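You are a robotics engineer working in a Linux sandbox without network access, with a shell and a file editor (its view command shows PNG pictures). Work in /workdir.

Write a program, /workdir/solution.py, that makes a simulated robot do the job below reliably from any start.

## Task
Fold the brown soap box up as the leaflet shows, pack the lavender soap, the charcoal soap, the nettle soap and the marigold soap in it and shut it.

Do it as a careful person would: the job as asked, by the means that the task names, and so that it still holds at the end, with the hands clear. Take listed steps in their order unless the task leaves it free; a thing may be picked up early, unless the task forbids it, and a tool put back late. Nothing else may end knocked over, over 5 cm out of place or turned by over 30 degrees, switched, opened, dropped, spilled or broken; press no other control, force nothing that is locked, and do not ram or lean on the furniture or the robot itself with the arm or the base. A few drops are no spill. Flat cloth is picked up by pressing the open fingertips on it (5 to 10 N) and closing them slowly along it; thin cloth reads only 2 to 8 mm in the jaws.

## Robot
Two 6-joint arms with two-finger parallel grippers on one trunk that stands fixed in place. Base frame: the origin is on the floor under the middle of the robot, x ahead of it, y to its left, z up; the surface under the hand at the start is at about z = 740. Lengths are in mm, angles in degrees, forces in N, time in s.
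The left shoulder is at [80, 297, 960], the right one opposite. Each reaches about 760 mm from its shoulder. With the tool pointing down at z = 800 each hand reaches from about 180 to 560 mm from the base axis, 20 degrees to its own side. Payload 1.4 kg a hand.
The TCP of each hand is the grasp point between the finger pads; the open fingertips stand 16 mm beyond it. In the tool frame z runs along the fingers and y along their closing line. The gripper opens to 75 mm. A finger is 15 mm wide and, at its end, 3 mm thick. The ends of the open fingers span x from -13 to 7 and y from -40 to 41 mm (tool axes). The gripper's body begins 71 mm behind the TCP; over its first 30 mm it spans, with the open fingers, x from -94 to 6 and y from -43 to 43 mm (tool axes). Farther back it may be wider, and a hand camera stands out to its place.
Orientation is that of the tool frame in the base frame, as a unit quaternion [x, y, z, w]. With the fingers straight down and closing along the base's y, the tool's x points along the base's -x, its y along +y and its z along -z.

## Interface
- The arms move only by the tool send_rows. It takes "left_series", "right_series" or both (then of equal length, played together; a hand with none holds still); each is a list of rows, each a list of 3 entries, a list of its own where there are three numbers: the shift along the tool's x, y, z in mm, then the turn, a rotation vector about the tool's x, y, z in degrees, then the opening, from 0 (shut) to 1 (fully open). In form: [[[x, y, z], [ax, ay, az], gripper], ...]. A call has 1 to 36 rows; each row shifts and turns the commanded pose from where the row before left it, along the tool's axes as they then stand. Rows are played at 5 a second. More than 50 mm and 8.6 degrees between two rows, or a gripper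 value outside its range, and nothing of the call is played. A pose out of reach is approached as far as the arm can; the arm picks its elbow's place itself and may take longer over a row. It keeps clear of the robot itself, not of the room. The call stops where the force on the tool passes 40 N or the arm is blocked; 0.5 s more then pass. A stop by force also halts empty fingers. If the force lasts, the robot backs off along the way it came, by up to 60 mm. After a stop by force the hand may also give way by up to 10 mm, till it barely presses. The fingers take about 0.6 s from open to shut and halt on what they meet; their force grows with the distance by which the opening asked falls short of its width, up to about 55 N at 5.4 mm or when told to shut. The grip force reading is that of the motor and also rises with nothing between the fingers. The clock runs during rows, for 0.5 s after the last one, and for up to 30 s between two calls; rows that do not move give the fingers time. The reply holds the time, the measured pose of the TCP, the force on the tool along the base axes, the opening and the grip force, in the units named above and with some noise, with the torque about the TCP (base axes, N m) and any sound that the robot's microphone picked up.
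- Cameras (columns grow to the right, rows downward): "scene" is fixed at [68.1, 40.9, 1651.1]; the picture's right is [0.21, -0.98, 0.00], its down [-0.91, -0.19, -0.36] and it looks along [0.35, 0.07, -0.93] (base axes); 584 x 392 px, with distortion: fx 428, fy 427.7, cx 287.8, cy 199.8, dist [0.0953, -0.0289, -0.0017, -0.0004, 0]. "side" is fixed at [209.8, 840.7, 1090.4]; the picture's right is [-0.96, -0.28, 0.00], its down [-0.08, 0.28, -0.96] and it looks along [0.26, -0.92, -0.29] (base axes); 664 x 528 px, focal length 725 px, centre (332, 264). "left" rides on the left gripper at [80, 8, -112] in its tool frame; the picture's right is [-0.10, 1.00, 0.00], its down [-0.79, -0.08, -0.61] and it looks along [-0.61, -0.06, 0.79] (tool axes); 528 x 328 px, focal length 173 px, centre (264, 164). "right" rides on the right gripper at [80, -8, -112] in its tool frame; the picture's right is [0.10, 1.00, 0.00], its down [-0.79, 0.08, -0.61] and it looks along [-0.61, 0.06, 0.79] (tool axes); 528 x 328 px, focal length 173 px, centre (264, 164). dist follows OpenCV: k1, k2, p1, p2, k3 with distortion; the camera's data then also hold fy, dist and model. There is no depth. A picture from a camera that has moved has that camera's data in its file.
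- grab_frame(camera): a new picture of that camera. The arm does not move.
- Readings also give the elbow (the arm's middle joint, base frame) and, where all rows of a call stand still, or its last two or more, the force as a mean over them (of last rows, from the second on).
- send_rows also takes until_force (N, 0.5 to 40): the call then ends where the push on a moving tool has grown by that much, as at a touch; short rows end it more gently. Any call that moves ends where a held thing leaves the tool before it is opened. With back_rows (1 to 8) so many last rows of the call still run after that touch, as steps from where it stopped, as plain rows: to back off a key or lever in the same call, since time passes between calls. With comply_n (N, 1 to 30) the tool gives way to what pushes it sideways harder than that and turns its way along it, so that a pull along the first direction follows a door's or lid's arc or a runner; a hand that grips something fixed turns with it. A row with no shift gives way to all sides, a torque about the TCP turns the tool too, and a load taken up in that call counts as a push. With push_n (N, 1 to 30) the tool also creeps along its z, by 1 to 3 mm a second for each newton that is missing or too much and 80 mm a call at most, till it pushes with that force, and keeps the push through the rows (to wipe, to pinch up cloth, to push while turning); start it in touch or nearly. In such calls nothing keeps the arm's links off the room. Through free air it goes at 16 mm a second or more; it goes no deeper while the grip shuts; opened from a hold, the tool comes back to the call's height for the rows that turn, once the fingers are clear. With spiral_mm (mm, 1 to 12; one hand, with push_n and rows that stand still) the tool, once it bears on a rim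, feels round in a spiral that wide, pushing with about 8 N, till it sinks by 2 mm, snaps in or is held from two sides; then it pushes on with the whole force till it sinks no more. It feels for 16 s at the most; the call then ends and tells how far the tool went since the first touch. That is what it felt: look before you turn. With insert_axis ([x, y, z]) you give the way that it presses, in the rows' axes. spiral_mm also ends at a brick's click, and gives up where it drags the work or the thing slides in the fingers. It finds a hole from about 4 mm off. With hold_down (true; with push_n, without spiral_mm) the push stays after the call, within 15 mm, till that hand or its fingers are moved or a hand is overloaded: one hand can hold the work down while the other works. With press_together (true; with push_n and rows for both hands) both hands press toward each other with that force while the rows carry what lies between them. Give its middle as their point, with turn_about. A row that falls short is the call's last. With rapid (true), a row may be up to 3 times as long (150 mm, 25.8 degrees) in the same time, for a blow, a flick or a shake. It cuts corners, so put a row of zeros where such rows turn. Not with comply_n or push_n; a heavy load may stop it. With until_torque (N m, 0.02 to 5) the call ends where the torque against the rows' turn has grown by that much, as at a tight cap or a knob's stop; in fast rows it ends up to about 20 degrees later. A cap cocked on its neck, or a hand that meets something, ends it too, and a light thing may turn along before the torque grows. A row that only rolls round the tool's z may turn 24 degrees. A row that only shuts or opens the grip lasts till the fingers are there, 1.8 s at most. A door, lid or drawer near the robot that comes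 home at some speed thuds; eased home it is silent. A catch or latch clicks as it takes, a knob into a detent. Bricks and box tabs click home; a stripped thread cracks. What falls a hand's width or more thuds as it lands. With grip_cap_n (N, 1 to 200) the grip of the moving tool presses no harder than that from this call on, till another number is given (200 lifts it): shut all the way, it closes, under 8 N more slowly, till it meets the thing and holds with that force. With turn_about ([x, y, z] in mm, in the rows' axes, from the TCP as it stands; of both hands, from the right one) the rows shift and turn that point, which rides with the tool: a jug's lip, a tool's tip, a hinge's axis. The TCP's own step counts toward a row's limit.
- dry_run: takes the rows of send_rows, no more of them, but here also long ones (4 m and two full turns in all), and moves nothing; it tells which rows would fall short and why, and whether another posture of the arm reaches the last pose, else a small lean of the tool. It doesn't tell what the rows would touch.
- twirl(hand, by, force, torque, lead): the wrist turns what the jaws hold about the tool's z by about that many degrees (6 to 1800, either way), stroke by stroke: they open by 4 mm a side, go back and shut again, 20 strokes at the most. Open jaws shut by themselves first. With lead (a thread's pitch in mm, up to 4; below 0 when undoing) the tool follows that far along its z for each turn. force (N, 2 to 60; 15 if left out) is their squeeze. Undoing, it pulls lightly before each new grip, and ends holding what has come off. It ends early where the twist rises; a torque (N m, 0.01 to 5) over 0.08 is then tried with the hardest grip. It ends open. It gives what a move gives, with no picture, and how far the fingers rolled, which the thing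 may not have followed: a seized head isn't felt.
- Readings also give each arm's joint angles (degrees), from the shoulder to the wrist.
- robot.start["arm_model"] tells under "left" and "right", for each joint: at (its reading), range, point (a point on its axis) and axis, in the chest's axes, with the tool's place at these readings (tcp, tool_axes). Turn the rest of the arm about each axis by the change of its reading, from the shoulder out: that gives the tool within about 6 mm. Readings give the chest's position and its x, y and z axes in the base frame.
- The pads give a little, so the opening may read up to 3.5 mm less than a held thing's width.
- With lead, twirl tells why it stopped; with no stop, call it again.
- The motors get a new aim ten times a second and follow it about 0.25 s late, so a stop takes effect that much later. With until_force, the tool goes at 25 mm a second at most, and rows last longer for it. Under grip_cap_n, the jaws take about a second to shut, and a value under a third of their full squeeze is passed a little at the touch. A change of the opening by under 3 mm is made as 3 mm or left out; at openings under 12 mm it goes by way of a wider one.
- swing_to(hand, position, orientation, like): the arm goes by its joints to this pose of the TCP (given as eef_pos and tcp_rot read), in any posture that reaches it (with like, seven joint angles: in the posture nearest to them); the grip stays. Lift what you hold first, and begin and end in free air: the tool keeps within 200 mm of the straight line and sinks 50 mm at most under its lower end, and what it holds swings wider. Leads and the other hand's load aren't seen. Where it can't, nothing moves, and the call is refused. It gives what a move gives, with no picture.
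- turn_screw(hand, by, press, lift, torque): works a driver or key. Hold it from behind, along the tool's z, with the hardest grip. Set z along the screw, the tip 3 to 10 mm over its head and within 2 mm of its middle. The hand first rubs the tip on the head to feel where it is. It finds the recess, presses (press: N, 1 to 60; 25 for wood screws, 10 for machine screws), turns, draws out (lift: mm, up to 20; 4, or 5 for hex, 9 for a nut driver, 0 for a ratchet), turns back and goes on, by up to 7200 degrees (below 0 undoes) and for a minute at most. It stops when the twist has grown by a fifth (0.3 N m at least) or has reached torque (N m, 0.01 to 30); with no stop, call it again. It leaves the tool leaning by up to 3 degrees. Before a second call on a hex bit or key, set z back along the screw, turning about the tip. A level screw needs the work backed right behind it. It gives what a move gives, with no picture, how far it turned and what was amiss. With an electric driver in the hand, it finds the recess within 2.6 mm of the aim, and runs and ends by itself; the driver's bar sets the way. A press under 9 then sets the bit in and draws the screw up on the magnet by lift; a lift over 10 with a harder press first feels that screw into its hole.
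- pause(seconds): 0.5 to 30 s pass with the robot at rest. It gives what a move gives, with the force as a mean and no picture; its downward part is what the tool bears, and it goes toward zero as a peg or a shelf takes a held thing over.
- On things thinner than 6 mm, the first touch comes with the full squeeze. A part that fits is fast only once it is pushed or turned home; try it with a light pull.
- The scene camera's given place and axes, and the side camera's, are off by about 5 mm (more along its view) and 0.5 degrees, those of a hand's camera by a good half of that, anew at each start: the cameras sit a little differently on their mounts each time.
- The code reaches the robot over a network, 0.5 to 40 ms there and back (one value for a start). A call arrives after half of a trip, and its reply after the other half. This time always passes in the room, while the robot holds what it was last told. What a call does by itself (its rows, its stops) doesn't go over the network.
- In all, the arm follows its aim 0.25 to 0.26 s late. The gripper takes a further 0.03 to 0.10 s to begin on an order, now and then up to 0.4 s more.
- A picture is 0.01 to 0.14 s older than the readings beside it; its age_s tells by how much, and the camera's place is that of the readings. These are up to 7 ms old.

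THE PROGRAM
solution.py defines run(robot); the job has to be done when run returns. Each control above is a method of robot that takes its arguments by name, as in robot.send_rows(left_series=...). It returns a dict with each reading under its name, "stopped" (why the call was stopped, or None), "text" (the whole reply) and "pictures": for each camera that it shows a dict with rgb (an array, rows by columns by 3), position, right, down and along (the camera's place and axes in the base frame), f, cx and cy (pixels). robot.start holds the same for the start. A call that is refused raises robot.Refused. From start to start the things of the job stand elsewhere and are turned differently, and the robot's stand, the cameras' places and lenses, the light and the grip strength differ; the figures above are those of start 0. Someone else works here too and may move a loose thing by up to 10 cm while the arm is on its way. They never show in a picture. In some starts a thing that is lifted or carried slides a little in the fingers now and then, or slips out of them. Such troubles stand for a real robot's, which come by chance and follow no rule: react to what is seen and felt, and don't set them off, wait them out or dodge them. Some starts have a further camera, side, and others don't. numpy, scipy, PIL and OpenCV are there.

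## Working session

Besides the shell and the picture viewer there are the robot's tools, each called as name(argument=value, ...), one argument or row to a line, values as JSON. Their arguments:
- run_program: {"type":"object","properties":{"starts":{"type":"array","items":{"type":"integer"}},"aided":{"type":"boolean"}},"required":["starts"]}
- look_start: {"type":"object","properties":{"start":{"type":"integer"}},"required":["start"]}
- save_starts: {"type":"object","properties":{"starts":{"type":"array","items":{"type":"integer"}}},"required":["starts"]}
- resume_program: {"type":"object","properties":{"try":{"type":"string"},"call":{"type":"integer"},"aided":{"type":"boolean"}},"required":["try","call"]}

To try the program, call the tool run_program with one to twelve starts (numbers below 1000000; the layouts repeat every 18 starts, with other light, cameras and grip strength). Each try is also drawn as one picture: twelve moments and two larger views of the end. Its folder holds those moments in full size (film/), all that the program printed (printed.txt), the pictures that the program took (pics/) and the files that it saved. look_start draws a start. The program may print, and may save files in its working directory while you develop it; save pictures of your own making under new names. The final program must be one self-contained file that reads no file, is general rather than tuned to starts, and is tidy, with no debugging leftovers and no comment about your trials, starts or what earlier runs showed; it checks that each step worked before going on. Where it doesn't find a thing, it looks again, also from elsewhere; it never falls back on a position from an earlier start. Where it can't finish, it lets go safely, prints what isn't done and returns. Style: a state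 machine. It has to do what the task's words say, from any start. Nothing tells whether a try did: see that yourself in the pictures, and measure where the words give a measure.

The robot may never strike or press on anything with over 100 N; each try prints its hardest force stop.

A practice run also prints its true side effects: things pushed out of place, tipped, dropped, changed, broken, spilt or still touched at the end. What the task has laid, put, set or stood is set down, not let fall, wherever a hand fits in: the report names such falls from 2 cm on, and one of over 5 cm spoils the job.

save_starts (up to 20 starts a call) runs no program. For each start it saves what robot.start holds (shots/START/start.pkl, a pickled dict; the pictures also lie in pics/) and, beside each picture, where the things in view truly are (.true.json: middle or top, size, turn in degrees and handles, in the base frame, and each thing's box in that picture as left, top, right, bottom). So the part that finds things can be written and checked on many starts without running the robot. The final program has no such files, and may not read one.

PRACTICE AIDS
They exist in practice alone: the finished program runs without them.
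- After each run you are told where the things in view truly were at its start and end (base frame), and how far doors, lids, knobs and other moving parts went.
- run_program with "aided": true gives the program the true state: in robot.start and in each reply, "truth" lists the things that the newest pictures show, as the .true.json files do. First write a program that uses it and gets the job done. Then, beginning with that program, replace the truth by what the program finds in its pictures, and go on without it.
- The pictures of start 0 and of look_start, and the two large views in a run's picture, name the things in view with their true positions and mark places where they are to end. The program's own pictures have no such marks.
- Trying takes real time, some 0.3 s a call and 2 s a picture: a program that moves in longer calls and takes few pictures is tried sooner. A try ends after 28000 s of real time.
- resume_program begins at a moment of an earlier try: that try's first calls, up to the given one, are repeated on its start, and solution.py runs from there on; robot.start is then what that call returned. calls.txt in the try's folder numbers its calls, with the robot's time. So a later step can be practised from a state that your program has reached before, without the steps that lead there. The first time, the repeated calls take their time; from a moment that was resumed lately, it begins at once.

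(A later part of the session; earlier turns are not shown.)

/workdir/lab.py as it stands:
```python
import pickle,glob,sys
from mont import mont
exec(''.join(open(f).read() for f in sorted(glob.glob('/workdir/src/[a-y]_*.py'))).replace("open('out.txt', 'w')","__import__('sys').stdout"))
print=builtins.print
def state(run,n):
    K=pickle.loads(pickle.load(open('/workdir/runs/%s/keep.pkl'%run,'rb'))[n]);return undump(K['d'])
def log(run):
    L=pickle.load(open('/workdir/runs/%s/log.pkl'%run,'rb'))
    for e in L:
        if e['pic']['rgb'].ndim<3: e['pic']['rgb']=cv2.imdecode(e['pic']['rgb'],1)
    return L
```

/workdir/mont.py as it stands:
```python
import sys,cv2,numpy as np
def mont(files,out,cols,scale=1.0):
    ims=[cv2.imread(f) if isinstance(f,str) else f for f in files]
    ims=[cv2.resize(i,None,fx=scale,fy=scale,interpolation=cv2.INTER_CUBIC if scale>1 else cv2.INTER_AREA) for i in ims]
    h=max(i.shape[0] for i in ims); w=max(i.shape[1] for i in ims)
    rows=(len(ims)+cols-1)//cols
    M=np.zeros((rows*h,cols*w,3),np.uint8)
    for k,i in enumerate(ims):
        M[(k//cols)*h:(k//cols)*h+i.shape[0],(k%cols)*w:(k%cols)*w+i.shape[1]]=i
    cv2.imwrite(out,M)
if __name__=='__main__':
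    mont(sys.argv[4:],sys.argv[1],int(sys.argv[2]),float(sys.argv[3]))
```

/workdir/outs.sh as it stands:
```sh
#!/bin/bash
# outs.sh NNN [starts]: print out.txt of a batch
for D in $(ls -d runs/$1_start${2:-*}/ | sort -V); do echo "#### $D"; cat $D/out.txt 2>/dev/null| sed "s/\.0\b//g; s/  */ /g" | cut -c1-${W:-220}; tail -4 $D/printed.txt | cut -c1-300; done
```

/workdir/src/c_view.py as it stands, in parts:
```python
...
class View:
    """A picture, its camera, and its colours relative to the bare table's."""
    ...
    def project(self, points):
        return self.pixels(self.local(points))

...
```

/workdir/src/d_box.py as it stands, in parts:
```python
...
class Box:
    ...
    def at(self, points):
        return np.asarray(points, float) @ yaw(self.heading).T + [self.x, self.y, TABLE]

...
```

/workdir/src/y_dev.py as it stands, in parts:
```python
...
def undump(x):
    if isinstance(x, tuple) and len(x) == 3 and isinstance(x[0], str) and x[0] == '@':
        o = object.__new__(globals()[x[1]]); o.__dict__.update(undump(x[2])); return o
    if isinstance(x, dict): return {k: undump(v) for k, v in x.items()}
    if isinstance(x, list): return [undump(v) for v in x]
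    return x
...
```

run_program(
  starts=[9,4,12],
  aided=true,
)

```text
start 9: the program ran to its end; ended at 610 s after 427 calls; force stops 3, the hardest at 44 N; side effects: gift crate was pushed out of place; picture: runs/071_start9/film.png
truly, at the start (base frame, mm): brown soap box middle [374.0, 34.0, 741.0], turned -86.0 degrees; lavender soap middle [606.0, 240.0, 752.0], turned -57.0 degrees; brown soap box inside top [376.0, 34.0, 743.0], turned -86.0 degrees; charcoal soap middle [328.0, 259.0, 752.0], turned 31.0 degrees; nettle soap middle [359.0, -174.0, 752.0], turned 147.0 degrees; marigold soap middle [561.0, -206.0, 752.0], turned 85.0 degrees; brown soap box right front ear middle [287.0, -84.0, 741.0], turned to 0.0 degrees (shut 90.0, open 0.0); brown soap box right side middle [382.0, -77.0, 741.0], turned to 0.0 degrees (shut 90.0, open 0.0); brown soap box left front ear middle [271.0, 138.0, 741.0], turned to 0.0 degrees (shut 90.0, open 0.0); brown soap box front wall middle [280.0, 27.0, 741.0], turned to -0.0 degrees (shut 90.0, open 0.0); brown soap box wall top middle [258.0, 25.0, 741.0], turned to -0.0 degrees (shut 90.0, open 0.0); brown soap box left side middle [366.0, 145.0, 741.0], turned to 0.0 degrees (shut 90.0, open 0.0); brown soap box inner wall middle [235.0, 24.0, 741.0], turned to -0.0 degrees (shut 90.0, open 0.0); brown soap box right back ear middle [475.0, -70.0, 741.0], turned to 0.0 degrees (shut 90.0, open 0.0); brown soap box back wall middle [467.0, 41.0, 741.0], turned to -0.0 degrees (shut 90.0, open 0.0); brown soap box left back ear middle [459.0, 151.0, 741.0], turned to 0.0 degrees (shut 90.0, open 0.0)
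truly, at the end (base frame, mm): brown soap box middle [397.0, 32.0, 769.0], turned -96.0 degrees; lavender soap middle [679.0, 129.0, 752.0], turned -29.0 degrees; brown soap box inside top [399.0, 32.0, 771.0], turned -96.0 degrees; charcoal soap middle [276.0, 116.0, 752.0], turned -49.0 degrees; nettle soap middle [359.0, -174.0, 752.0], turned -180.0 degrees; marigold soap middle [561.0, -206.0, 752.0], turned 85.0 degrees; brown soap box left front ear middle [330.0, 101.0, 813.0], turned to 81.8 degrees (shut 90.0, open 0.0); brown soap box left side middle [406.0, 116.0, 817.0], turned to 80.4 degrees (shut 90.0, open 0.0); gift crate middle [473.0, 149.0, 756.0], turned -117.0 degrees; brown soap box inner wall middle [301.0, 26.0, 823.0], turned to 1.2 degrees (shut 90.0, open 0.0); brown soap box wall top middle [299.0, 33.0, 802.0], turned to 46.5 degrees (shut 90.0, open 0.0); brown soap box front wall middle [311.0, 38.0, 784.0], turned to 51.5 degrees (shut 90.0, open 0.0); brown soap box left back ear middle [473.0, 87.0, 813.0], turned to 92.4 degrees (shut 90.0, open 0.0); brown soap box right side middle [386.0, -66.0, 757.0], turned to 71.5 degrees (shut 90.0, open 0.0); brown soap box right front ear middle [315.0, -38.0, 771.0], turned to 83.0 degrees (shut 90.0, open 0.0); brown soap box right back ear middle [462.0, -56.0, 770.0], turned to 80.4 degrees (shut 90.0, open 0.0)
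truly, parts that move: brown soap box right front ear turns from 90 (shut) to 0 (open) degrees: 0 at the start, -77.8 to 158 on the way, 83 at the end; brown soap box right side turns from 90 (shut) to 0 (open) degrees: 0 at the start, 0 to 160.8 on the way, 71.5 at the end; brown soap box left front ear turns from 90 (shut) to 0 (open) degrees: 0 at the start, -77.7 to 155.9 on the way, 81.8 at the end; brown soap box front wall turns from 90 (shut) to 0 (open) degrees: -0 at the start, -0.4 to 103 on the way, 51.5 at the end; brown soap box wall top turns from 90 (shut) to 0 (open) degrees: -0 at the start, -0 to 95.2 on the way, 46.5 at the end; brown soap box left side turns from 90 (shut) to 0 (open) degrees: 0 at the start, 0 to 160.8 on the way, 80.4 at the end; brown soap box inner wall turns from 90 (shut) to 0 (open) degrees: -0 at the start, -1.5 to 15 on the way, 1.2 at the end; brown soap box right back ear turns from 90 (shut) to 0 (open) degrees: 0 at the start, -77.8 to 172 on the way, 80.4 at the end

start 4: the program ran to its end; ended at 554 s after 392 calls; force stops 0; side effects: soap box is still touched; soap box inner is still touched; picture: runs/071_start4/film.png
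truly, at the start (base frame, mm): brown soap box middle [309.0, -66.0, 741.0], turned -86.0 degrees; lavender soap middle [281.0, 218.0, 752.0], turned 128.0 degrees; brown soap box inside top [311.0, -66.0, 743.0], turned -86.0 degrees; charcoal soap middle [523.0, 231.0, 752.0], turned 121.0 degrees; nettle soap middle [302.0, -234.0, 752.0], turned -14.0 degrees; marigold soap middle [414.0, -312.0, 752.0], turned 98.0 degrees; brown soap box left side middle [301.0, 45.0, 741.0], turned to 0.0 degrees (shut 90.0, open 0.0); brown soap box left front ear middle [207.0, 37.0, 741.0], turned to 0.0 degrees (shut 90.0, open 0.0); brown soap box right side middle [318.0, -177.0, 741.0], turned to 0.0 degrees (shut 90.0, open 0.0); brown soap box right front ear middle [223.0, -184.0, 741.0], turned to 0.0 degrees (shut 90.0, open 0.0); brown soap box right back ear middle [410.0, -170.0, 741.0], turned to 0.0 degrees (shut 90.0, open 0.0); brown soap box left back ear middle [394.0, 51.0, 741.0], turned to 0.0 degrees (shut 90.0, open 0.0); brown soap box front wall middle [216.0, -73.0, 741.0], turned to -0.0 degrees (shut 90.0, open 0.0); brown soap box wall top middle [193.0, -75.0, 741.0], turned to 0.0 degrees (shut 90.0, open 0.0); brown soap box back wall middle [403.0, -59.0, 741.0], turned to -0.0 degrees (shut 90.0, open 0.0); brown soap box inner wall middle [171.0, -76.0, 741.0], turned to 0.0 degrees (shut 90.0, open 0.0)
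truly, at the end (base frame, mm): brown soap box middle [387.0, -15.0, 741.0], turned -89.0 degrees; lavender soap middle [281.0, 218.0, 752.0], turned 128.0 degrees; brown soap box inside top [389.0, -15.0, 743.0], turned -89.0 degrees; charcoal soap middle [523.0, 231.0, 752.0], turned 121.0 degrees; nettle soap middle [489.0, -232.0, 752.0], turned -2.0 degrees; marigold soap middle [414.0, -312.0, 752.0], turned 98.0 degrees; brown soap box right front ear middle [318.0, -84.0, 761.0], turned to 89.8 degrees (shut 90.0, open 0.0); brown soap box left side middle [385.0, 76.0, 761.0], turned to 90.6 degrees (shut 90.0, open 0.0); brown soap box inner wall middle [310.0, -17.0, 780.0], turned to 69.0 degrees (shut 90.0, open 0.0); brown soap box left back ear middle [455.0, 55.0, 761.0], turned to 92.5 degrees (shut 90.0, open 0.0); brown soap box wall top middle [290.0, -17.0, 776.0], turned to 56.2 degrees (shut 90.0, open 0.0); brown soap box front wall middle [301.0, -17.0, 757.0], turned to 52.0 degrees (shut 90.0, open 0.0); brown soap box right side middle [389.0, -106.0, 761.0], turned to 90.7 degrees (shut 90.0, open 0.0); brown soap box back wall middle [478.0, -13.0, 752.0], turned to 32.7 degrees (shut 90.0, open 0.0); brown soap box left front ear middle [315.0, 50.0, 761.0], turned to 89.1 degrees (shut 90.0, open 0.0); brown soap box right back ear middle [461.0, -83.0, 760.0], turned to 85.9 degrees (shut 90.0, open 0.0)
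truly, parts that move: brown soap box left side turns from 90 (shut) to 0 (open) degrees: 0 at the start, 0 to 148.7 on the way, 90.6 at the end; brown soap box left front ear turns from 90 (shut) to 0 (open) degrees: 0 at the start, -42.7 to 159.9 on the way, 89.1 at the end; brown soap box right side turns from 90 (shut) to 0 (open) degrees: 0 at the start, 0 to 161.1 on the way, 90.7 at the end; brown soap box right front ear turns from 90 (shut) to 0 (open) degrees: 0 at the start, -78.8 to 160.7 on the way, 89.8 at the end; brown soap box right back ear turns from 90 (shut) to 0 (open) degrees: 0 at the start, -78.8 to 172 on the way, 85.9 at the end; brown soap box left back ear turns from 90 (shut) to 0 (open) degrees: 0 at the start, -42.8 to 172.1 on the way, 92.5 at the end; brown soap box front wall turns from 90 (shut) to 0 (open) degrees: -0 at the start, -0 to 92.2 on the way, 52 at the end; brown soap box wall top turns from 90 (shut) to 0 (open) degrees: 0 at the start, 0 to 97.1 on the way, 56.2 at the end

start 12: the program ran to its end; ended at 312 s after 248 calls; force stops 0; side effects: none; picture: runs/071_start12/film.png
truly, at the start (base frame, mm): brown soap box middle [403.0, 59.0, 741.0], turned -128.0 degrees; lavender soap middle [346.0, 275.0, 752.0], turned -130.0 degrees; brown soap box inside top [404.0, 57.0, 743.0], turned -128.0 degrees; charcoal soap middle [451.0, 239.0, 752.0], turned 179.0 degrees; nettle soap middle [301.0, -172.0, 752.0], turned -5.0 degrees; marigold soap middle [476.0, -278.0, 752.0], turned -13.0 degrees; brown soap box left front ear middle [397.0, 204.0, 741.0], turned to 0.0 degrees (shut 90.0, open 0.0); brown soap box right side middle [334.0, -29.0, 741.0], turned to 0.0 degrees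 (shut 90.0, open 0.0); brown soap box right back ear middle [407.0, -86.0, 741.0], turned to 0.0 degrees (shut 90.0, open 0.0); brown soap box front wall middle [329.0, 116.0, 741.0], turned to -0.0 degrees (shut 90.0, open 0.0); brown soap box wall top middle [311.0, 131.0, 741.0], turned to 0.0 degrees (shut 90.0, open 0.0); brown soap box inner wall middle [293.0, 144.0, 741.0], turned to 0.0 degrees (shut 90.0, open 0.0); brown soap box left side middle [471.0, 146.0, 741.0], turned to 0.0 degrees (shut 90.0, open 0.0); brown soap box right front ear middle [260.0, 30.0, 741.0], turned to 0.0 degrees (shut 90.0, open 0.0); brown soap box right lid wing middle [485.0, -136.0, 741.0], turned to 0.0 degrees (shut 90.0, open 0.0); brown soap box back wall middle [476.0, 1.0, 741.0], turned to -0.0 degrees (shut 90.0, open 0.0)
truly, at the end (base frame, mm): brown soap box middle [398.0, 56.0, 741.0], turned -114.0 degrees; lavender soap middle [277.0, 290.0, 752.0], turned -180.0 degrees; brown soap box inside top [400.0, 55.0, 743.0], turned -114.0 degrees; charcoal soap middle [451.0, 239.0, 752.0], turned 179.0 degrees; nettle soap middle [301.0, -172.0, 752.0], turned -5.0 degrees; marigold soap middle [476.0, -278.0, 752.0], turned -13.0 degrees; brown soap box left front ear middle [354.0, 188.0, 760.0], turned to -23.0 degrees (shut 90.0, open 0.0); gift crate middle [408.0, 450.0, 756.0], turned -90.0 degrees; brown soap box inner wall middle [271.0, 112.0, 742.0], turned to -0.0 degrees (shut 90.0, open 0.0); brown soap box left side middle [436.0, 142.0, 761.0], turned to 83.7 degrees (shut 90.0, open 0.0); brown soap box wall top middle [291.0, 103.0, 742.0], turned to -0.0 degrees (shut 90.0, open 0.0); brown soap box front wall middle [312.0, 94.0, 742.0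], turned to 0.2 degrees (shut 90.0, open 0.0); brown soap box right back ear middle [439.0, -83.0, 742.0], turned to 0.2 degrees (shut 90.0, open 0.0); brown soap box right side middle [353.0, -46.0, 742.0], turned to 0.2 degrees (shut 90.0, open 0.0); brown soap box left back ear middle [523.0, 113.0, 760.0], turned to -23.0 degrees (shut 90.0, open 0.0); brown soap box right front ear middle [267.0, -7.0, 742.0], turned to 0.3 degrees (shut 90.0, open 0.0)
truly, parts that move: brown soap box left front ear turns from 90 (shut) to 0 (open) degrees: 0 at the start, -39.4 to 0 on the way, -23 at the end; brown soap box right side turns from 90 (shut) to 0 (open) degrees: 0 at the start, -0.4 to 0.4 on the way, 0.2 at the end; brown soap box right back ear turns from 90 (shut) to 0 (open) degrees: 0 at the start, 0 to 0.2 on the way, 0.2 at the end; brown soap box front wall turns from 90 (shut) to 0 (open) degrees: -0 at the start, -0 to 0.4 on the way, 0.2 at the end; brown soap box wall top turns from 90 (shut) to 0 (open) degrees: 0 at the start, 0 to 0 on the way, -0 at the end; brown soap box inner wall turns from 90 (shut) to 0 (open) degrees: 0 at the start, 0 to 0 on the way, -0 at the end; brown soap box left side turns from 90 (shut) to 0 (open) degrees: 0 at the start, 0 to 150.1 on the way, 83.7 at the end; brown soap box right front ear turns from 90 (shut) to 0 (open) degrees: 0 at the start, 0 to 0.3 on the way, 0.3 at the end
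```

```bash
cd /workdir; ./outs.sh 071
```

```text
#### runs/071_start4/
== surveying 0
survey 312,-64,3.9 edge 160 room [148. 603.] stations [320. 395. 345.]
off [ 2.5 2.2 -0.1]
== clearing 42
 > carry_soap 43 nettle 
 right (304,-232,-14) ->(490,-230) (0, 0, 0)
 T 312,-64,3.9 
== turning 69
== raising_sides 69
 > raise_side 69 left
 ! 75 stopped in row 5 (left hand): the arm was blocked (hand on something outside); the commanded pose is now the measured one ['stopped in row 5 (left hand): the arm was blocked (hand on something outside); the command
 l 75 aim [-15.4 98.9 42.4] tip [-15.4 98.9 42.4] rot [0. 0. 0.] F [ 0.7 1.1 -0.1] w 74.9 
 r 75 aim [-10. -15. 3.] [ 0. 6. -25.] tip [ -9.8 -10.8 9.5] rot [ 1.5 0.6 -0.2] F [ 0.6 -0. 0.6] w 0 
## TROUBLE 78 raising_sides Trouble('stopped in row 5 (left hand): the arm was blocked (hand on something outside); the commanded pose is now the measured one')
 T 312,-65,3.9 LS=11 
 > raise_side 88 left
 ! 113 stopped in row 3 (left hand): the held thing left the tool; the commanded pose is now the measured one ['stopped in row 3 (left hand): the held thing left the tool; the commanded pose is now the measured one']
 l 113 aim [-10.4 72.2 41.1] tip [-10.4 72.2 41.1] rot [0. 0. 0.] F [ 3.7 -1.3 2.8] w 0 
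 r 113 aim [-10. -15. 3.] [ 0. 6. -25.] tip [-4.4 -0.8 10.3] rot [ 3.9 -0.9 0.2] F [ 1. 0. -2.1] w 0 
## TROUBLE 116 raising_sides Trouble('stopped in row 3 (left hand): the held thing left the tool; the commanded pose is now the measured one')
 T 315,-75,4.9 LS=82 LFE=-37 LBE=-37 
 > raise_side 126 right
 T 315,-77,4.9 RS=85 RFE=-38 RBE=-38 
== folding_back_ears 159
 > shift_box 159 320
 T 320,-1,-0.1 
 > fold_ear 174 left 1
 T 320,0,-0.1 LBE=94 
 > fold_ear 196 right 1
 T 319,-1,-0.1 RS=82 RBE=95 
== easing_back 220
 > tip_tray 220
 T 320,-2,-0.1 B=9 RS=85 
 > raise_back 240
 T 320,-2,0.9 B=35 RW=7 
== folding_front_ears 252
 > shift_box 252 395
 T 393,1,-0.1 B=33 LFE=-34 
 > fold_ear 266 left -1
 T 391,7,0.9 LFE=82 
 > fold_ear 281 right -1
 T 390,0,0.9 RFE=82 
== folding_front 297
 > fold_front 297
 ! 306 stopped in row 5 (left hand): the held thing left the tool; the commanded pose is now the measured one ['stopped in row 5 (left hand): the held thing left the tool; the commanded pose is now the measured one']
 l 306 aim [-74.1 25.1 78.9] tip [-74.1 25.1 78.9] rot [0. 0. 0.] F [-0.7 0.7 1.5] w 12.5 
 r 306 aim [ 15. -37. 3.] [ -5. 0. -26.] tip [ 17.7 -34.1 8.5] rot [ 1.7 0.5 -0.5] F [ 0.7 -1.2 -0.1] w 0 
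## TROUBLE 309 folding_front Trouble('stopped in row 5 (left hand): the held thing left the tool; the commanded pose is now the measured one')
 T 422,-3,-0.1 F=37 T=31 LS=81 RBE=92 
 > shift_box 319 395
 T 397,0,-0.1 
 > fold_front 337
 ! 356 stopped in row 3 (left hand): the held thing left the tool; the commanded pose is now the measured one ['stopped in row 3 (left hand): the held thing left the tool; the commanded pose is now the measured one']
 l 356 aim [-66.9 52.1 29. ] tip [-66.9 52.1 29. ] rot [0. 0. 0.] F [ 0.6 -0.6 -0.5] w 24.1 
 r 356 aim [ 15. -37. 3.] [ 0. 0. -14.] tip [ 18.9 -33.4 9.2] rot [ 2. 0. -0.4] F [-0.1 -0.2 -0.6] w 0 
## TROUBLE 359 folding_front Trouble('stopped in row 3 (left hand): the held thing left the tool; the commanded pose is now the measured one')
 ! 361 stopped in row 1 (left hand): the held thing left the tool; the commanded pose is now the measured one ['stopped in row 1 (left hand): the held thing left the tool; the commanded pose is now the measured one']
 T 390,-13,0.9 F=52 T=38 I=57 LS=83 RS=81 RBE=79 
 > fold_front 369
 l 389 aim [15. 37. 3.] [ 0. 0. -14.] tip [13.6 38.4 2. ] rot [0.3 0.5 0.4] F [-0.8 -0.6 14.2] w 0 
 r 389 aim [-76.5 -40. 36. ] [ 1. 0. -25.] tip [-72.4 -41.2 41.3] rot [-0.6 -1.1 -0.1] F [-1.1 0.2 28.1] w 30 
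## TROUBLE 392 folding_front Trouble('the inner wall does not go down')
#### runs/071_start9/
== surveying 0
survey 377,38,3.8 edge 215 room [175. 661.] stations [360 395 345]
off [ 3. 4.3 -0.2]
== clearing 42
 > carry_soap 43 nettle 
 right (361,-170,147) ->(360,-170) (180, 360, 0)
 T 377,38,3.8 
== turning 66
== raising_sides 66
 > raise_side 66 left
 ! 74 stopped in row 11 (left hand): the force on the tool passed its limit at 40 N (the readings are from after the stop); the commanded pose is now the measured one ['stopped in row 11 (left hand): the force on the too
 l 74 aim [ 3. 143.6 18.7] tip [ 3. 143.6 18.7] rot [0. 0. 0.] F [-3. -0.3 1. ] w 10 
 r 74 aim [-10. -15. 3.] [ -0. 6. -25.] tip [ -6.9 -11.6 10.3] rot [ 1.9 0.4 -0.1] F [ 1.6 0.6 -0.4] w 0 
## TROUBLE 77 raising_sides Trouble('stopped in row 11 (left hand): the force on the tool passed its limit at 40 N (the readings are from after the stop); the commanded pose is now the measured one')
 T 378,32,4.8 LS=6 
 > raise_side 87 left
 ! 113 stopped in row 2 (left hand): the force on the tool passed its limit at 44 N (the readings are from after the stop); the commanded pose is now the measured one ['stopped in row 2 (left hand): the force on the tool
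 l 113 aim [-15. 105.5 54.6] tip [-15. 105.5 54.6] rot [0. 0. 0.] F [ 4.4 -1.4 -0.3] w 2 
 r 113 aim [-10. -15. 3.] [ -0. 6. -25.] tip [-3.3 -3.4 10.2] rot [ 3.9 -1. -0.1] F [-0.3 1.1 -0.4] w 0 
## TROUBLE 116 raising_sides Trouble('stopped in row 2 (left hand): the force on the tool passed its limit at 44 N (the readings are from after the stop); the commanded pose is now the measured one')
 T 378,37,3.8 LS=48 
 > raise_side 126 left
 T 378,37,3.8 LS=86 LFE=-38 LBE=-38 
 > raise_side 149 right
 T 377,36,3.8 RS=88 RFE=-38 RBE=-38 
== folding_back_ears 181
 > shift_box 181 360
 T 364,21,0.8 
 > fold_ear 194 left 1
 T 363,23,1.8 LS=84 LBE=94 
 > fold_ear 215 right 1
 T 362,21,0.8 RS=86 RBE=94 
== easing_back 238
 > tip_tray 238
 T 363,22,0.8 B=8 LS=87 
 > raise_back 259
 T 363,23,0.8 B=34 LW=9 
== folding_front_ears 272
 > shift_box 272 395
 T 394,18,-0.2 
 > fold_ear 286 left -1
 T 391,24,0.8 LFE=80 
 > fold_ear 302 right -1
 T 389,18,-0.2 RS=88 RFE=81 
== folding_front 318
 > fold_front 318
 l 348 aim [-76.5 40. 36. ] [ 1. -0. -25.] tip [-74.8 41.9 43.4] rot [ 0.4 -0.7 0.2] F [-1.7 0.6 29.1] w 30.2 
 r 348 aim [ 15. -37. 3.] [ 0. 0. -14.] tip [ 14. -39.8 1.6] rot [-0.1 0.8 -0.4] F [ 0.5 -1.7 13. ] w 0 
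## TROUBLE 351 folding_front Trouble('the inner wall does not go down')
 ! 352 stopped in row 2 (left hand): the force on the tool passed its limit at 40 N (the readings are from after the stop); the commanded pose is now the measured one ['stopped in row 2 (left hand): the force on the tool
 ! 353 None ['right hand out of reach, approached as far as the arm can: row 7 (row 7: the arm would meet the other arm; short by 15 mm and 0 degrees)']
 T 417,418,116.8 F=52 T=47 B=27 LS=68 LFE=74 RS=69 RBE=91 tilt 4
 > shift_box 361 395
 T 401,33,-3.2 F=50 LS=80 LFE=80 RBE=87 tilt 15
 > fold_front 379
 l 396 aim [-71. 40. 23.] [ 0. 0. -2.] tip [-85.1 46.9 21.2] rot [1.4 3.1 0.7] F [0.3 0.6 2.8] w 0 
 r 396 aim [ 15. -37. 3.] [ 0. 0. -14.] tip [ 21.9 -37.5 15. ] rot [ 1.4 -0.6 -0.1] F [-0.2 -3. 17.6] w 0 
## TROUBLE 399 folding_front Trouble('no card between the fingers')
 T 407,28,-10.2 F=58 B=31 LS=70 LFE=82 RS=71 RFE=84 RBE=80 tilt 14
 > shift_box 409 395
 T 400,36,-6.2 F=52 LS=80 tilt 18
GAVE UP folding_front
#### runs/071_start12/
== surveying 0
survey 404,59,-38.1 edge 215 room [175. 667.] stations [360 395 345]
off [ 0.8 0.2 -0.1]
== clearing 42
 > carry_soap 43 lavender 
 left (347,275,-130) ->(275,290) (180, 360, 0)
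 T 404,59,-38.1 
== turning 67
 > turn_blank 67
 l 68 aim [-0. 70. 62.6] tip [-1.1 69.8 64.1] rot [-0. 0. 0.2] F [-7.3 -1.7 1.1] w 0 []
 r 68 aim [ 50. -70. 62.6] tip [ 51.7 -72.9 62.9] rot [-0.2 -0.1 -0.2] F [-0.4 -5. 0.9] w 0 []
 l 69 aim [-0. 70. 14.6] tip [ 0.7 70.3 17.1] rot [ 0.1 -0.2 0.2] F [1.9 0.1 0.3] w 0 []
 r 69 aim [ 50. -70. 14.6] tip [ 52.2 -69.7 16.7] rot [ 0.3 -0.1 -0.3] F [ 0.3 -1.5 1.5] w 0 []
 l 70 aim [-0. 70. 14.6] tip [-1.4 70.6 13.3] rot [-0.3 0.1 0. ] F [-6.6 -2.9 2.2] w 0 []
 r 70 aim [ 50. -70. 14.6] tip [ 50.6 -70.7 13.7] rot [-0.1 0. -0.2] F [ 0.4 -1.5 0.6] w 0 []
 l 71 aim [-0. 70. 14.6] tip [-0.7 68.4 13.8] rot [-0.2 -0. -0.1] F [-3.4 -0.4 0.7] w 0 []
 l 72 aim [-0. 70. 2.6] [ 0. 0. -7.] tip [-6. 68.6 5.7] rot [-0.1 1.4 0.3] F [-2. -0.4 10.3] w 0 []
 r 72 aim [ 50. -70. 2.6] [ 0. 0. -7.] tip [ 49.7 -75.8 5.7] rot [-1.1 0.4 -0.3] F [-1.9 -5.3 11.6] w 0 []
 l 73 aim [-13. 59.5 2.6] [-3.1 -2.5 -7. ] tip [-8. 65.7 5. ] rot [ 0.5 -1. -0.1] F [ 0.3 4.2 13.4] w 0 []
 r 73 aim [ 48.5 -75.8 2.6] [-1. -3.9 -7. ] tip [ 48.2 -76.8 4.8] rot [-0.5 0.7 -0. ] F [ 1. 1.4 14. ] w 0 []
 l 74 aim [-22. 51.6 2.6] [-3. -2.6 -7. ] tip [-8.6 64.2 5.7] rot [ 2.8 -3.1 0.2] F [4.9 5.1 7.7] w 0 []
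 r 74 aim [ 50.4 -78.2 2.6] [ 1.6 -1.9 -7. ] tip [ 51.8 -77. 5.2] rot [ 0.6 -0. -0.4] F [-2.9 -4.7 15.5] w 0 []
 l 75 aim [-29.5 44.4 2.6] [-2.9 -2.8 -7. ] tip [-22. 47. 5.4] rot [ 0.8 -1.3 0.3] F [2.1 4.8 9.7] w 0 []
 r 75 aim [ 53.5 -79. 2.6] [ 2.4 -0.6 -7. ] tip [ 52.3 -77.3 5. ] rot [ 0.4 -0.2 -0.1] F [-2.8 -3.5 19. ] w 0 []
 l 76 aim [-35.3 37.9 2.6] [-2.7 -3. -7. ] tip [-30.3 37.5 4.8] rot [ 0.1 -1.1 -0.2] F [5. 5.7 8.6] w 0 []
 r 76 aim [ 57.6 -78.1 2.6] [ 3.3 0.7 -7. ] tip [ 53.7 -76.9 5.3] rot [0.5 0.8 0.3] F [-5.7 -5.4 15.1] w 0 []
 l 77 aim [-39.3 32.2 2.6] [-2.3 -3.3 -7. ] tip [-35.6 31.3 4.6] rot [-0. -0.9 -0.2] F [7.2 7.2 7.2] w 0 []
 r 77 aim [ 62.9 -75.7 2.6] [ 3.6 1.7 -7. ] tip [ 54.9 -76. 5.1] rot [-0.5 1.2 0.3] F [ -6.7 -10.4 17.1] w 0 []
 l 78 aim [-42.3 26.8 2.6] [-1.9 -3.5 -7. ] tip [-39.4 25.6 4.6] rot [-0.5 -0.8 -0.2] F [ 4.3 5.9 10.7] w 0 []
 r 78 aim [ 68.5 -72.3 2.6] [ 3.4 2.1 -7. ] tip [ 59.9 -73.9 5.4] rot [0.1 2. 0.5] F [-7.9 -7.2 14.2] w 0 []
 l 79 aim [-42.3 26.8 2.6] [ 0. 0. -7.] tip [-34.5 28.7 7.1] rot [ 0.2 -1.7 -0. ] F [4.5 0.6 5.6] w 0 []
 r 79 aim [ 68.5 -72.3 2.6] [ 0. 0. -7.] tip [ 58.1 -74. 5.8] rot [0.2 2.3 0.5] F [-2.5 0.2 9.5] w 0 []
 l 80 aim [ -5.8 104.5 130. ] tip [ -8.1 104.6 126.9] rot [ 0.3 0.7 -0.1] F [ 2.4 -1.3 -2.1] w 0 []
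 r 80 aim [ 55.8 -104.5 130. ] tip [ 54.6 -105.9 126.8] rot [-0.2 0.2 -0.1] F [-0.2 1. -3.3] w 0 []
 l 81 aim [-20.7 123.3 140. ] tip [-22.5 122.2 139.7] rot [-0.2 0.1 0. ] F [-7.4 1. -1.1] w 74.6 []
 r 81 aim [ 20.7 -123.3 140. ] tip [ 20.8 -122.1 139.1] rot [-0.1 -0.1 -0.1] F [ 3.9 2.9 -0.4] w 74.9 []
 l 85 aim [-132.6 274.6 175. ] tip [-131.2 273.5 174.7] rot [-0.1 0.1 -0.3] F [3.5 1.2 0.3] w 74.6 []
 r 85 aim [ -23.5 -376.4 175. ] tip [ -22.3 -376.2 175.2] rot [ 0.3 -0.3 0.1] F [3.2 1.1 0. ] w 74.9 []
 T 401,57,-34.1 
 > turn_blank 86
 l 87 aim [ 0. 70. 62.6] tip [-0.7 71.1 63.2] rot [-0.1 0. 0.3] F [-8.1 -2.1 1.2] w 0 []
 r 87 aim [ 50. -70. 62.6] tip [ 51.2 -73.5 63.6] rot [ 0.1 -0. -0.4] F [ 0.3 0.9 -0.5] w 0 []
 l 88 aim [ 0. 70. 14.6] tip [ 1.5 70.5 17.1] rot [ 0.1 -0.1 0.3] F [-1.7 0.2 1.5] w 0 []
 r 88 aim [ 50. -70. 14.6] tip [ 52.2 -71.5 17.2] rot [ 0.4 -0.1 -0.4] F [-1.8 -5.7 2. ] w 0 []
 l 89 aim [ 0. 70. 14.6] tip [ 0.4 70.3 14.4] rot [0.1 0. 0.2] F [ 0.3 -0.1 0. ] w 0 []
 r 89 aim [ 50. -70. 14.6] tip [ 50.8 -71.1 13. ] rot [-0.1 -0. -0.1] F [-2.5 -7.6 2.2] w 0 []
 r 90 aim [ 50. -70. 14.6] tip [ 49.4 -70. 13.9] rot [-0.1 -0. 0.1] F [-0. -0.5 -0.1] w 0 []
 l 91 aim [ 0. 70. 2.6] [ 0. 0. -7.] tip [-4.9 69.3 5.9] rot [-0.1 1. 0.2] F [-0.5 0.7 11.2] w 0 []
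 r 91 aim [ 50. -70. 2.6] [ 0. 0. -7.] tip [ 49.1 -75.1 5.7] rot [-1.2 0.4 -0.2] F [-0.7 -0.1 12.4] w 0 []
 l 92 aim [-16.3 58.1 2.6] [-3.2 -2.4 -7. ] tip [-7.5 66.4 5.4] rot [ 0.9 -2.1 0.1] F [ 2.5 4.7 11. ] w 0 []
 r 92 aim [ 45.4 -77.2 2.6] [-2.2 -3.4 -7. ] tip [ 45. -76.3 4.9] rot [0.5 0.1 0.1] F [ 1.2 2. 13.9] w 0 []
 l 93 aim [-24.6 51. 2.6] [-3. -2.6 -7. ] tip [-10.8 60.5 5.5] rot [ 2.7 -2.7 0.3] F [3.9 5.4 8.3] w 0 []
 r 93 aim [ 48.4 -78.5 2.6] [ 2.4 -1.1 -7. ] tip [ 50.5 -76.1 5.3] rot [ 0.7 -0.2 -0.5] F [-4.4 -4.5 13.9] w 0 []
 l 94 aim [-31. 44.7 2.6] [-2.8 -2.8 -7. ] tip [-26.6 44.4 4.9] rot [-0.2 -1. 0.1] F [7.4 6.1 7.9] w 0 []
 r 94 aim [ 52.6 -78.2 2.6] [ 3.4 0.2 -7. ] tip [ 52. -76.3 5.5] rot [ 0.5 -0.2 -0.2] F [-6.5 -4.9 14.1] w 0 []
 l 95 aim [-35.6 39. 2.6] [-2.5 -3.1 -7. ] tip [-31.3 37.8 5.2] rot [-0.6 -0.8 -0.5] F [5.8 4.9 8.8] w 0 []
 r 95 aim [ 58.2 -76.4 2.6] [ 3.8 1.3 -7. ] tip [ 53.4 -75.6 5.2] rot [0.2 1.4 0.2] F [-6.8 -6.4 13.6] w 0 []
 l 96 aim [-38.9 33.5 2.6] [-2.1 -3.4 -7. ] tip [-35.2 32.6 4.8] rot [-0. -0.5 -0.2] F [5. 4.9 9.5] w 0 []
 r 96 aim [ 64.3 -73.5 2.6] [ 3.6 1.7 -7. ] tip [ 56.3 -74.7 5.6] rot [0.2 1.5 0.8] F [-7.8 -5.9 13.9] w 0 []
 l 97 aim [-42.1 27.6 2.6] [-1.9 -3.5 -7. ] tip [-36.2 29.1 5.7] rot [ 0.5 -1.3 -0. ] F [3.8 4.6 9.3] w 0 []
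 r 97 aim [ 69.8 -70.2 2.6] [ 3.5 2. -7. ] tip [ 61.3 -72.2 5.2] rot [-0.4 1.8 0.5] F [-7.1 -5.7 13.4] w 0 []
 l 98 aim [-42.1 27.6 2.6] [ 0. 0. -7.] tip [-33.3 31.8 6.7] rot [ 0.8 -2. 0.1] F [-1.7 0.2 8. ] w 0 []
 r 98 aim [ 69.8 -70.2 2.6] [ 0. 0. -7.] tip [ 59.3 -72.1 5.7] rot [-0.5 2.2 0.6] F [-2.9 -0.7 9.3] w 0 []
 l 99 aim [ -3. 104.9 130. ] tip [ -4.4 105.3 126.6] rot [0.3 0.5 0.1] F [ 1.4 -1.7 -2.9] w 0 []
 r 99 aim [ 53. -104.9 130. ] tip [ 52.5 -106.2 126.3] rot [-0.3 -0. -0.6] F [-0.4 0.2 -2.6] w 0 []
 l 100 aim [-10.6 124.5 140. ] tip [-10.8 124.1 140.1] rot [-0. -0.2 0.1] F [ 4.6 -0.9 -0.8] w 74.6 []
 r 100 aim [ 10.6 -124.5 140. ] tip [ 10.9 -124.3 138.3] rot [-0.3 -0.1 -0.2] F [ 3. 2.2 -1.1] w 74.6 []
 l 104 aim [-110.2 287.8 175. ] tip [-106.8 286.6 174.3] rot [-0.3 -0.3 -0.7] F [6. 0. 1.7] w 74.6 []
 r 104 aim [ -54.3 -369.8 175. ] tip [ -52.8 -369.7 174.1] rot [0. 0. 0.4] F [-0.3 0.5 0.3] w 74.6 []
 T 401,55,-30.1 
 > turn_blank 105
 l 106 aim [-0. 70. 62.6] tip [-1.9 70.7 62.6] rot [0.1 0.4 0. ] F [-4.3 0.3 2.4] w 0 []
 r 106 aim [ 50. -70. 62.6] tip [ 50. -73.4 63. ] rot [-0.1 0.3 -0.5] F [-0.7 -4.4 0.9] w 0 []
 l 107 aim [-0. 70. 14.6] tip [ 2.3 70.9 17. ] rot [ 0.1 -0.1 0.1] F [-0.6 -0.4 2.7] w 0 []
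 r 107 aim [ 50. -70. 14.6] tip [ 51.9 -70.5 17.5] rot [ 0.2 0. -0.5] F [-1.6 -2.1 2.5] w 0 []
 l 108 aim [-0. 70. 14.6] tip [-0.7 69.5 14.4] rot [ 0.2 -0. -0.2] F [ 0.7 -0. 0.8] w 0 []
 r 108 aim [ 50. -70. 14.6] tip [ 51. -70.7 15.1] rot [ 0.3 -0.2 0.1] F [-1.3 -1.7 1.6] w 0 []
 l 109 aim [-0. 70. 2.6] [ 0. 0. -7.] tip [-6.3 69.7 6. ] rot [0. 1.4 0.1] F [-2.9 0.5 11.1] w 0 []
 r 109 aim [ 50. -70. 2.6] [ 0. 0. -7.] tip [ 47.8 -76.6 5.6] rot [-1. 0.2 0.1] F [-1.7 -6. 11.3] w 0 []
 l 110 aim [-20.1 57.1 2.6] [-3.4 -2.2 -7. ] tip [-9. 66.9 5.7] rot [ 1.7 -2.2 0.5] F [ 1.2 4.1 10.8] w 0 []
 r 110 aim [ 40.3 -78.8 2.6] [-3. -2.7 -7. ] tip [ 45. -77.5 5.1] rot [ 0.7 -0.1 -0.5] F [ 4.3 1.7 10.7] w 0 []
 l 111 aim [-26.6 51.5 2.6] [-3.1 -2.6 -7. ] tip [-13.9 58.7 5.6] rot [ 1.3 -2.8 0.4] F [3.7 4.7 9.3] w 0 []
 r 111 aim [ 43.7 -79.4 2.6] [ 2.7 -0.5 -7. ] tip [ 50.1 -77.8 5.5] rot [ 0.6 -0.8 -1. ] F [-2.5 -2.7 11.7] w 0 []
 l 112 aim [-31.7 46.4 2.6] [-2.8 -2.8 -7. ] tip [-24.4 47.2 5. ] rot [ 0.8 -1.5 -0.3] F [7.8 5.4 7.7] w 0 []
 r 112 aim [ 48.2 -78.9 2.6] [ 3.6 0.4 -7. ] tip [ 50.5 -77.9 5.5] rot [ 0.2 -0.7 -0.5] F [-3.1 -4.2 12.1] w 0 []
 l 113 aim [-35.4 41.8 2.6] [-2.4 -3.2 -7. ] tip [-30.7 38.8 5.6] rot [-0.9 -0.7 -0.5] F [4.8 5.2 9. ] w 0 []
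 r 113 aim [ 53.8 -77.2 2.6] [ 3.8 1.1 -7. ] tip [ 51.8 -77.8 5.1] rot [-0.3 0.4 0. ] F [-6.4 -7.4 15.3] w 0 []
 l 114 aim [-38.5 36.9 2.6] [-2.2 -3.4 -7. ] tip [-31.7 36.5 5.9] rot [-0.1 -1.5 -0.2] F [ 2.6 4.1 11.2] w 0 []
 r 114 aim [ 59.3 -75.1 2.6] [ 3.7 1.5 -7. ] tip [ 52.5 -77.6 5.6] rot [-0.1 1.4 0.5] F [-6.9 -7.8 12.8] w 0 []
 l 115 aim [-41.5 31.7 2.6] [-2. -3.5 -7. ] tip [-35.2 32.9 5.6] rot [ 0. -1.3 0.1] F [4.7 4.3 9.8] w 0 []
 r 115 aim [ 64.4 -72.7 2.6] [ 3.6 1.7 -7. ] tip [ 54. -76.7 4.9] rot [-0.5 2.2 0.3] F [-6. -6.6 17.7] w 0 []
 l 116 aim [-41.5 31.7 2.6] [ 0. 0. -7.] tip [-32. 35. 6.8] rot [ 0.5 -2.1 0.1] F [-2.6 -0.2 7. ] w 0 []
 r 116 aim [ 64.4 -72.7 2.6] [ 0. 0. -7.] tip [ 52.4 -76.6 5.6] rot [-0.6 2.5 0.3] F [-0.1 2. 9.4] w 0 []
 l 117 aim [ -2.6 104.9 130. ] tip [ -4.2 104. 126.5] rot [ 0.3 0.4 -0.2] F [-0.5 -0.3 -1. ] w 0 []
 r 117 aim [ 52.6 -104.9 130. ] tip [ 51. -106.9 126.3] rot [-0.5 0.3 -0.3] F [-1.1 0.7 -1.4] w 0 []
 l 118 aim [ -9.4 124.6 140. ] tip [ -9.6 124.3 139.8] rot [-0.1 0.1 0. ] F [-5.3 -0.3 -0.6] w 74.6 []
 r 118 aim [ 9.4 -124.6 140. ] tip [ 10.2 -125.9 139. ] rot [-0.4 -0.1 -0.4] F [5.5 4.1 0.7] w 74.6 []
 l 122 aim [-107.4 289.2 175. ] tip [-105.3 287.7 174.6] rot [-0.2 -0.3 -0.6] F [-2.1 -1.6 -2.2] w 74.6 []
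 r 122 aim [ -58. -369. 175.] tip [ -57.3 -369.7 176. ] rot [ 0.1 -0.5 0.2] F [ 1.6 0.4 -0.2] w 74.6 []
 T 398,55,-28.1 
 > turn_blank 123
 l 124 aim [-0. 70. 62.6] tip [-0.5 70.1 62.5] rot [0.2 0.3 0.1] F [0.5 0.7 2. ] w 0 []
 r 124 aim [ 50. -70. 62.6] tip [ 49.7 -73.4 64.1] rot [-0.3 -0. -0.7] F [-3.3 -7.1 1.2] w 0 []
 l 125 aim [-0. 70. 14.6] tip [ 2.4 70. 17.3] rot [ 0.3 -0.3 0.1] F [-3.9 0.3 3.5] w 0 []
 r 125 aim [ 50. -70. 14.6] tip [ 52.1 -71. 18. ] rot [ 0. -0.2 -0.4] F [-0.2 -0.9 2.8] w 0 []
 l 126 aim [-0. 70. 14.6] tip [ 0. 68.5 14.2] rot [-0.2 0.1 -0.2] F [ 3.6 1.7 -0.3] w 0 []
 r 126 aim [ 50. -70. 14.6] tip [ 49.9 -70.9 15.1] rot [0.1 0.2 0. ] F [-1.6 -2.5 0.8] w 0 []
 l 127 aim [-0. 70. 2.6] [ 0. 0. -7.] tip [-5.5 68.5 5.8] rot [-0.1 1.4 0. ] F [-3.4 -0.2 12.3] w 0 []
 r 127 aim [ 50. -70. 2.6] [ 0. 0. -7.] tip [ 47.4 -76.1 5.4] rot [-0.9 0.5 -0.2] F [-1.5 -5.8 12.1] w 0 []
 l 128 aim [-20. 57.4 2.6] [-3.4 -2.1 -7. ] tip [-8.5 65.8 5.9] rot [ 1.5 -2.6 0.2] F [ 3. 4.3 10.8] w 0 []
 r 128 aim [ 41.2 -78.1 2.6] [-2.9 -2.7 -7. ] tip [ 44.1 -76.8 5.1] rot [ 0.5 0.1 -0.1] F [ 3.6 1.1 13.4] w 0 []
 l 129 aim [-26.3 51.6 2.6] [-2.9 -2.7 -7. ] tip [-13.1 58.1 5.6] rot [ 1.1 -2.7 0.2] F [3.9 4.8 8.9] w 0 []
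 r 129 aim [ 45.8 -78.4 2.6] [ 3.7 -0.3 -7. ] tip [ 50.3 -77.5 5.6] rot [ 0.7 -0.9 -0.6] F [-5.9 -5.3 14. ] w 0 []
 l 130 aim [-30.8 46.3 2.6] [-2.6 -3.1 -7. ] tip [-22.1 46.4 5.6] rot [ 0.1 -1.9 -0.1] F [5.7 5.3 8.7] w 0 []
 r 130 aim [ 51.7 -77.4 2.6] [ 3.9 0.7 -7. ] tip [ 50.8 -77.2 5.4] rot [-0.2 0. -0.2] F [-5.2 -5.1 13.8] w 0 []
 l 131 aim [-34.3 41. 2.6] [-2.2 -3.3 -7. ] tip [-28.9 38.6 5.6] rot [-0.1 -1.2 -0. ] F [ 3.9 4.4 10.6] w 0 []
 r 131 aim [ 58. -75.6 2.6] [ 3.8 1.1 -7. ] tip [ 52. -76.5 5.5] rot [-0.3 1.5 -0.1] F [-2.2 -0.7 14.1] w 0 []
 l 132 aim [-37.6 35.2 2.6] [-2. -3.5 -7. ] tip [-34.2 35.3 4.7] rot [ 0.1 -0.8 -0.3] F [5.7 4.8 9.6] w 0 []
 r 132 aim [ 63.8 -73.4 2.6] [ 3.8 1.4 -7. ] tip [ 53.3 -76.4 4.9] rot [-0.4 2.3 0.3] F [-7.9 -8.8 17. ] w 0 []
 l 133 aim [-40.8 29.1 2.6] [-1.8 -3.6 -7. ] tip [-38.8 29.5 4.6] rot [ 0. -0.5 0. ] F [5.9 5.2 9.6] w 0 []
 r 133 aim [ 69.2 -71. 2.6] [ 3.6 1.7 -7. ] tip [ 59.8 -73. 5.2] rot [-0.4 2.1 0.7] F [-4.1 -2.3 14. ] w 0 []
 l 134 aim [-40.8 29.1 2.6] [ 0. 0. -7.] tip [-33.2 31.8 7. ] rot [ 0.6 -1.6 0.3] F [-2.6 1.9 8.8] w 0 []
 r 134 aim [ 69.2 -71. 2.6] [ 0. 0. -7.] tip [ 57.9 -73. 5.5] rot [-0.3 2.3 0.6] F [-0.5 1.8 11.9] w 0 []
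 l 135 aim [ 0. 105. 130.] tip [ -1.3 104.3 126.2] rot [ 0.3 0.4 -0.2] F [ 0.1 -0.7 -2.1] w 0 []
 r 135 aim [ 50. -105. 130.] tip [ 47.4 -107. 126.8] rot [-0.3 0.4 -0.1] F [ 0.2 1. -2.7] w 0 []
 l 136 aim [ 0. 125. 140.] tip [ -0.8 123.2 139.5] rot [-0.1 0.1 -0.2] F [-3.6 0.4 -2.3] w 74.9 []
 r 136 aim [ 0. -125. 140.] tip [ 0.2 -125.4 139.4] rot [-0.1 0. -0.3] F [6.7 3.1 0.9] w 74.6 []
 l 140 aim [-85.4 300. 175. ] tip [-83. 297.7 174.1] rot [-0.1 -0.2 -0.6] F [ 6.1 -0.3 1.6] w 74.9 []
 r 140 aim [ -85.4 -360. 175. ] tip [ -85.4 -360.4 175.4] rot [0.1 0. 0.4] F [ 0.7 -0.9 1. ] w 74.6 []
 T 398,53,-24.1 
== raising_sides 141
 > raise_side 141 left
 T 398,54,-24.1 LS=84 LFE=-23 LBE=-23 
 > raise_side 173 right
 ! 178 stopped in row 10 (right hand): the arm was blocked (hand on something outside); the commanded pose is now the measured one ['stopped in row 10 (right hand): the arm was blocked (hand on something outside); the co
 l 178 aim [-10. 15. 3.] [ 0. -6. -25.] tip [-11.4 10.8 9.8] rot [-1.3 1.2 0.7] F [ 2.4 1.3 -0.1] w 0 
 r 178 aim [ -14.3 -107.4 20.2] tip [ -14.3 -107.4 20.2] rot [0. 0. 0.] F [0.1 0.5 0.2] w 74.9 
## TROUBLE 181 raising_sides Trouble('stopped in row 10 (right hand): the arm was blocked (hand on something outside); the commanded pose is now the measured one')
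 T 398,54,-24.1 
 > raise_side 191 right
 ! 197 stopped in row 6 (right hand): the arm was blocked (hand on something outside); the commanded pose is now the measured one ['right hand out of reach, approached as far as the arm can: row 5 (row 5: the arm would m
 l 197 aim [-10. 15. 3.] [ 0. -6. -25.] tip [-11.5 12.9 8.8] rot [-0.9 1.2 0.8] F [ 1.6 1.5 -0.3] w 0 
 r 197 aim [ -13. -103.4 27.3] tip [ -13. -103.4 27.3] rot [0. 0. 0.] F [0.1 0.5 0.5] w 74.9 
## TROUBLE 200 raising_sides Trouble('stopped in row 6 (right hand): the arm was blocked (hand on something outside); the commanded pose is now the measured one')
 T 398,55,-24.1 
 > raise_side 210 right
 ! 216 stopped in row 6 (right hand): the arm was blocked (hand on something outside); the commanded pose is now the measured one ['right hand out of reach, approached as far as the arm can: row 5 (row 5: the arm would m
 l 216 aim [-10. 15. 3.] [ 0. -6. -25.] tip [-11.5 11.7 9.5] rot [-1.2 0.9 0.9] F [ 2.1 1. -1.2] w 0 
 r 216 aim [ -14.9 -106. 28.4] tip [ -14.9 -106. 28.4] rot [0. 0. 0.] F [ 0. -1. 1.2] w 74.9 
## TROUBLE 219 raising_sides Trouble('stopped in row 6 (right hand): the arm was blocked (hand on something outside); the commanded pose is now the measured one')
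 T 399,56,-24.1 
 > raise_side 229 right
 ! 235 stopped in row 6 (right hand): the arm was blocked (hand on something outside); the commanded pose is now the measured one ['right hand out of reach, approached as far as the arm can: row 5 (row 5: the arm would m
 l 235 aim [-10. 15. 3.] [ 0. -6. -25.] tip [-12.1 13.3 8.8] rot [-0.7 1.2 0.7] F [1.6 0.7 1. ] w 0 
 r 235 aim [ -13.3 -102.9 27.9] tip [ -13.3 -102.9 27.9] rot [0. 0. 0.] F [-0.3 -1.1 0.9] w 74.9 
## TROUBLE 238 raising_sides Trouble('stopped in row 6 (right hand): the arm was blocked (hand on something outside); the commanded pose is now the measured one')
 T 399,56,-24.1 
GAVE UP raising_sides
```

```bash
cd /workdir; cat >> lab.py <<'E'
def show(run,ns,cols=3,scale=1.0,crop=None):
    L=[e for e in log(run) if e['n'] in ns]; print([(e['n'],e['cam']) for e in L]); ims=[]
    for e in L:
        im=np.ascontiguousarray(e['pic']['rgb'][...,::-1])
        if e['cam']=='side' and e['box']:
            v=View(e['pic']); c=v.project(undump(e['box']).at([0,0,50])); x0=int(np.clip(c[0]-200,0,264)); y0=int(np.clip(c[1]-150,0,280)); im=cv2.resize(im[y0:y0+248,x0:x0+400],(528,328),interpolation=cv2.INTER_CUBIC)
        ims.append(im)
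    mont(ims,'/workdir/v/a.png',cols,scale)
E
cat > show.py <<'E'
from lab import *
a=sys.argv; show(a[1],[int(x) for x in a[4:]],int(a[2]),float(a[3]))
E
python3 show.py 071_start9 3 1 75 76 77 114 115 116 349 350 351; grep -A12 "^74 " runs/071_start9/calls.txt | head -3; grep "! 74\|! 113" runs/071_start9/out.txt | cut -c150-900;  grep "! 197" runs/071_start12/out.txt | cut -c100-900
```

```text
[(75, 'left'), (76, 'right'), (77, 'side'), (114, 'left'), (115, 'right'), (116, 'side'), (349, 'left'), (350, 'right'), (351, 'side')]
74 89.6 s send_rows
75 89.6 s grab_frame
76 89.7 s grab_frame
ow the measured one ['stopped in row 11 (left hand): the force on the tool passed its limit at 40 N (the readings are from after the stop); the commanded pose is now the measured one']
ow the measured one ['stopped in row 2 (left hand): the force on the tool passed its limit at 44 N (the readings are from after the stop); the commanded pose is now the measured one']
ded pose is now the measured one ['right hand out of reach, approached as far as the arm can: row 5 (row 5: the arm would meet the other arm; short by 5.0 mm and 0.0 degrees)', 'stopped in row 6 (right hand): the arm was blocked (hand on something outside); the commanded pose is now the measured one']
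```

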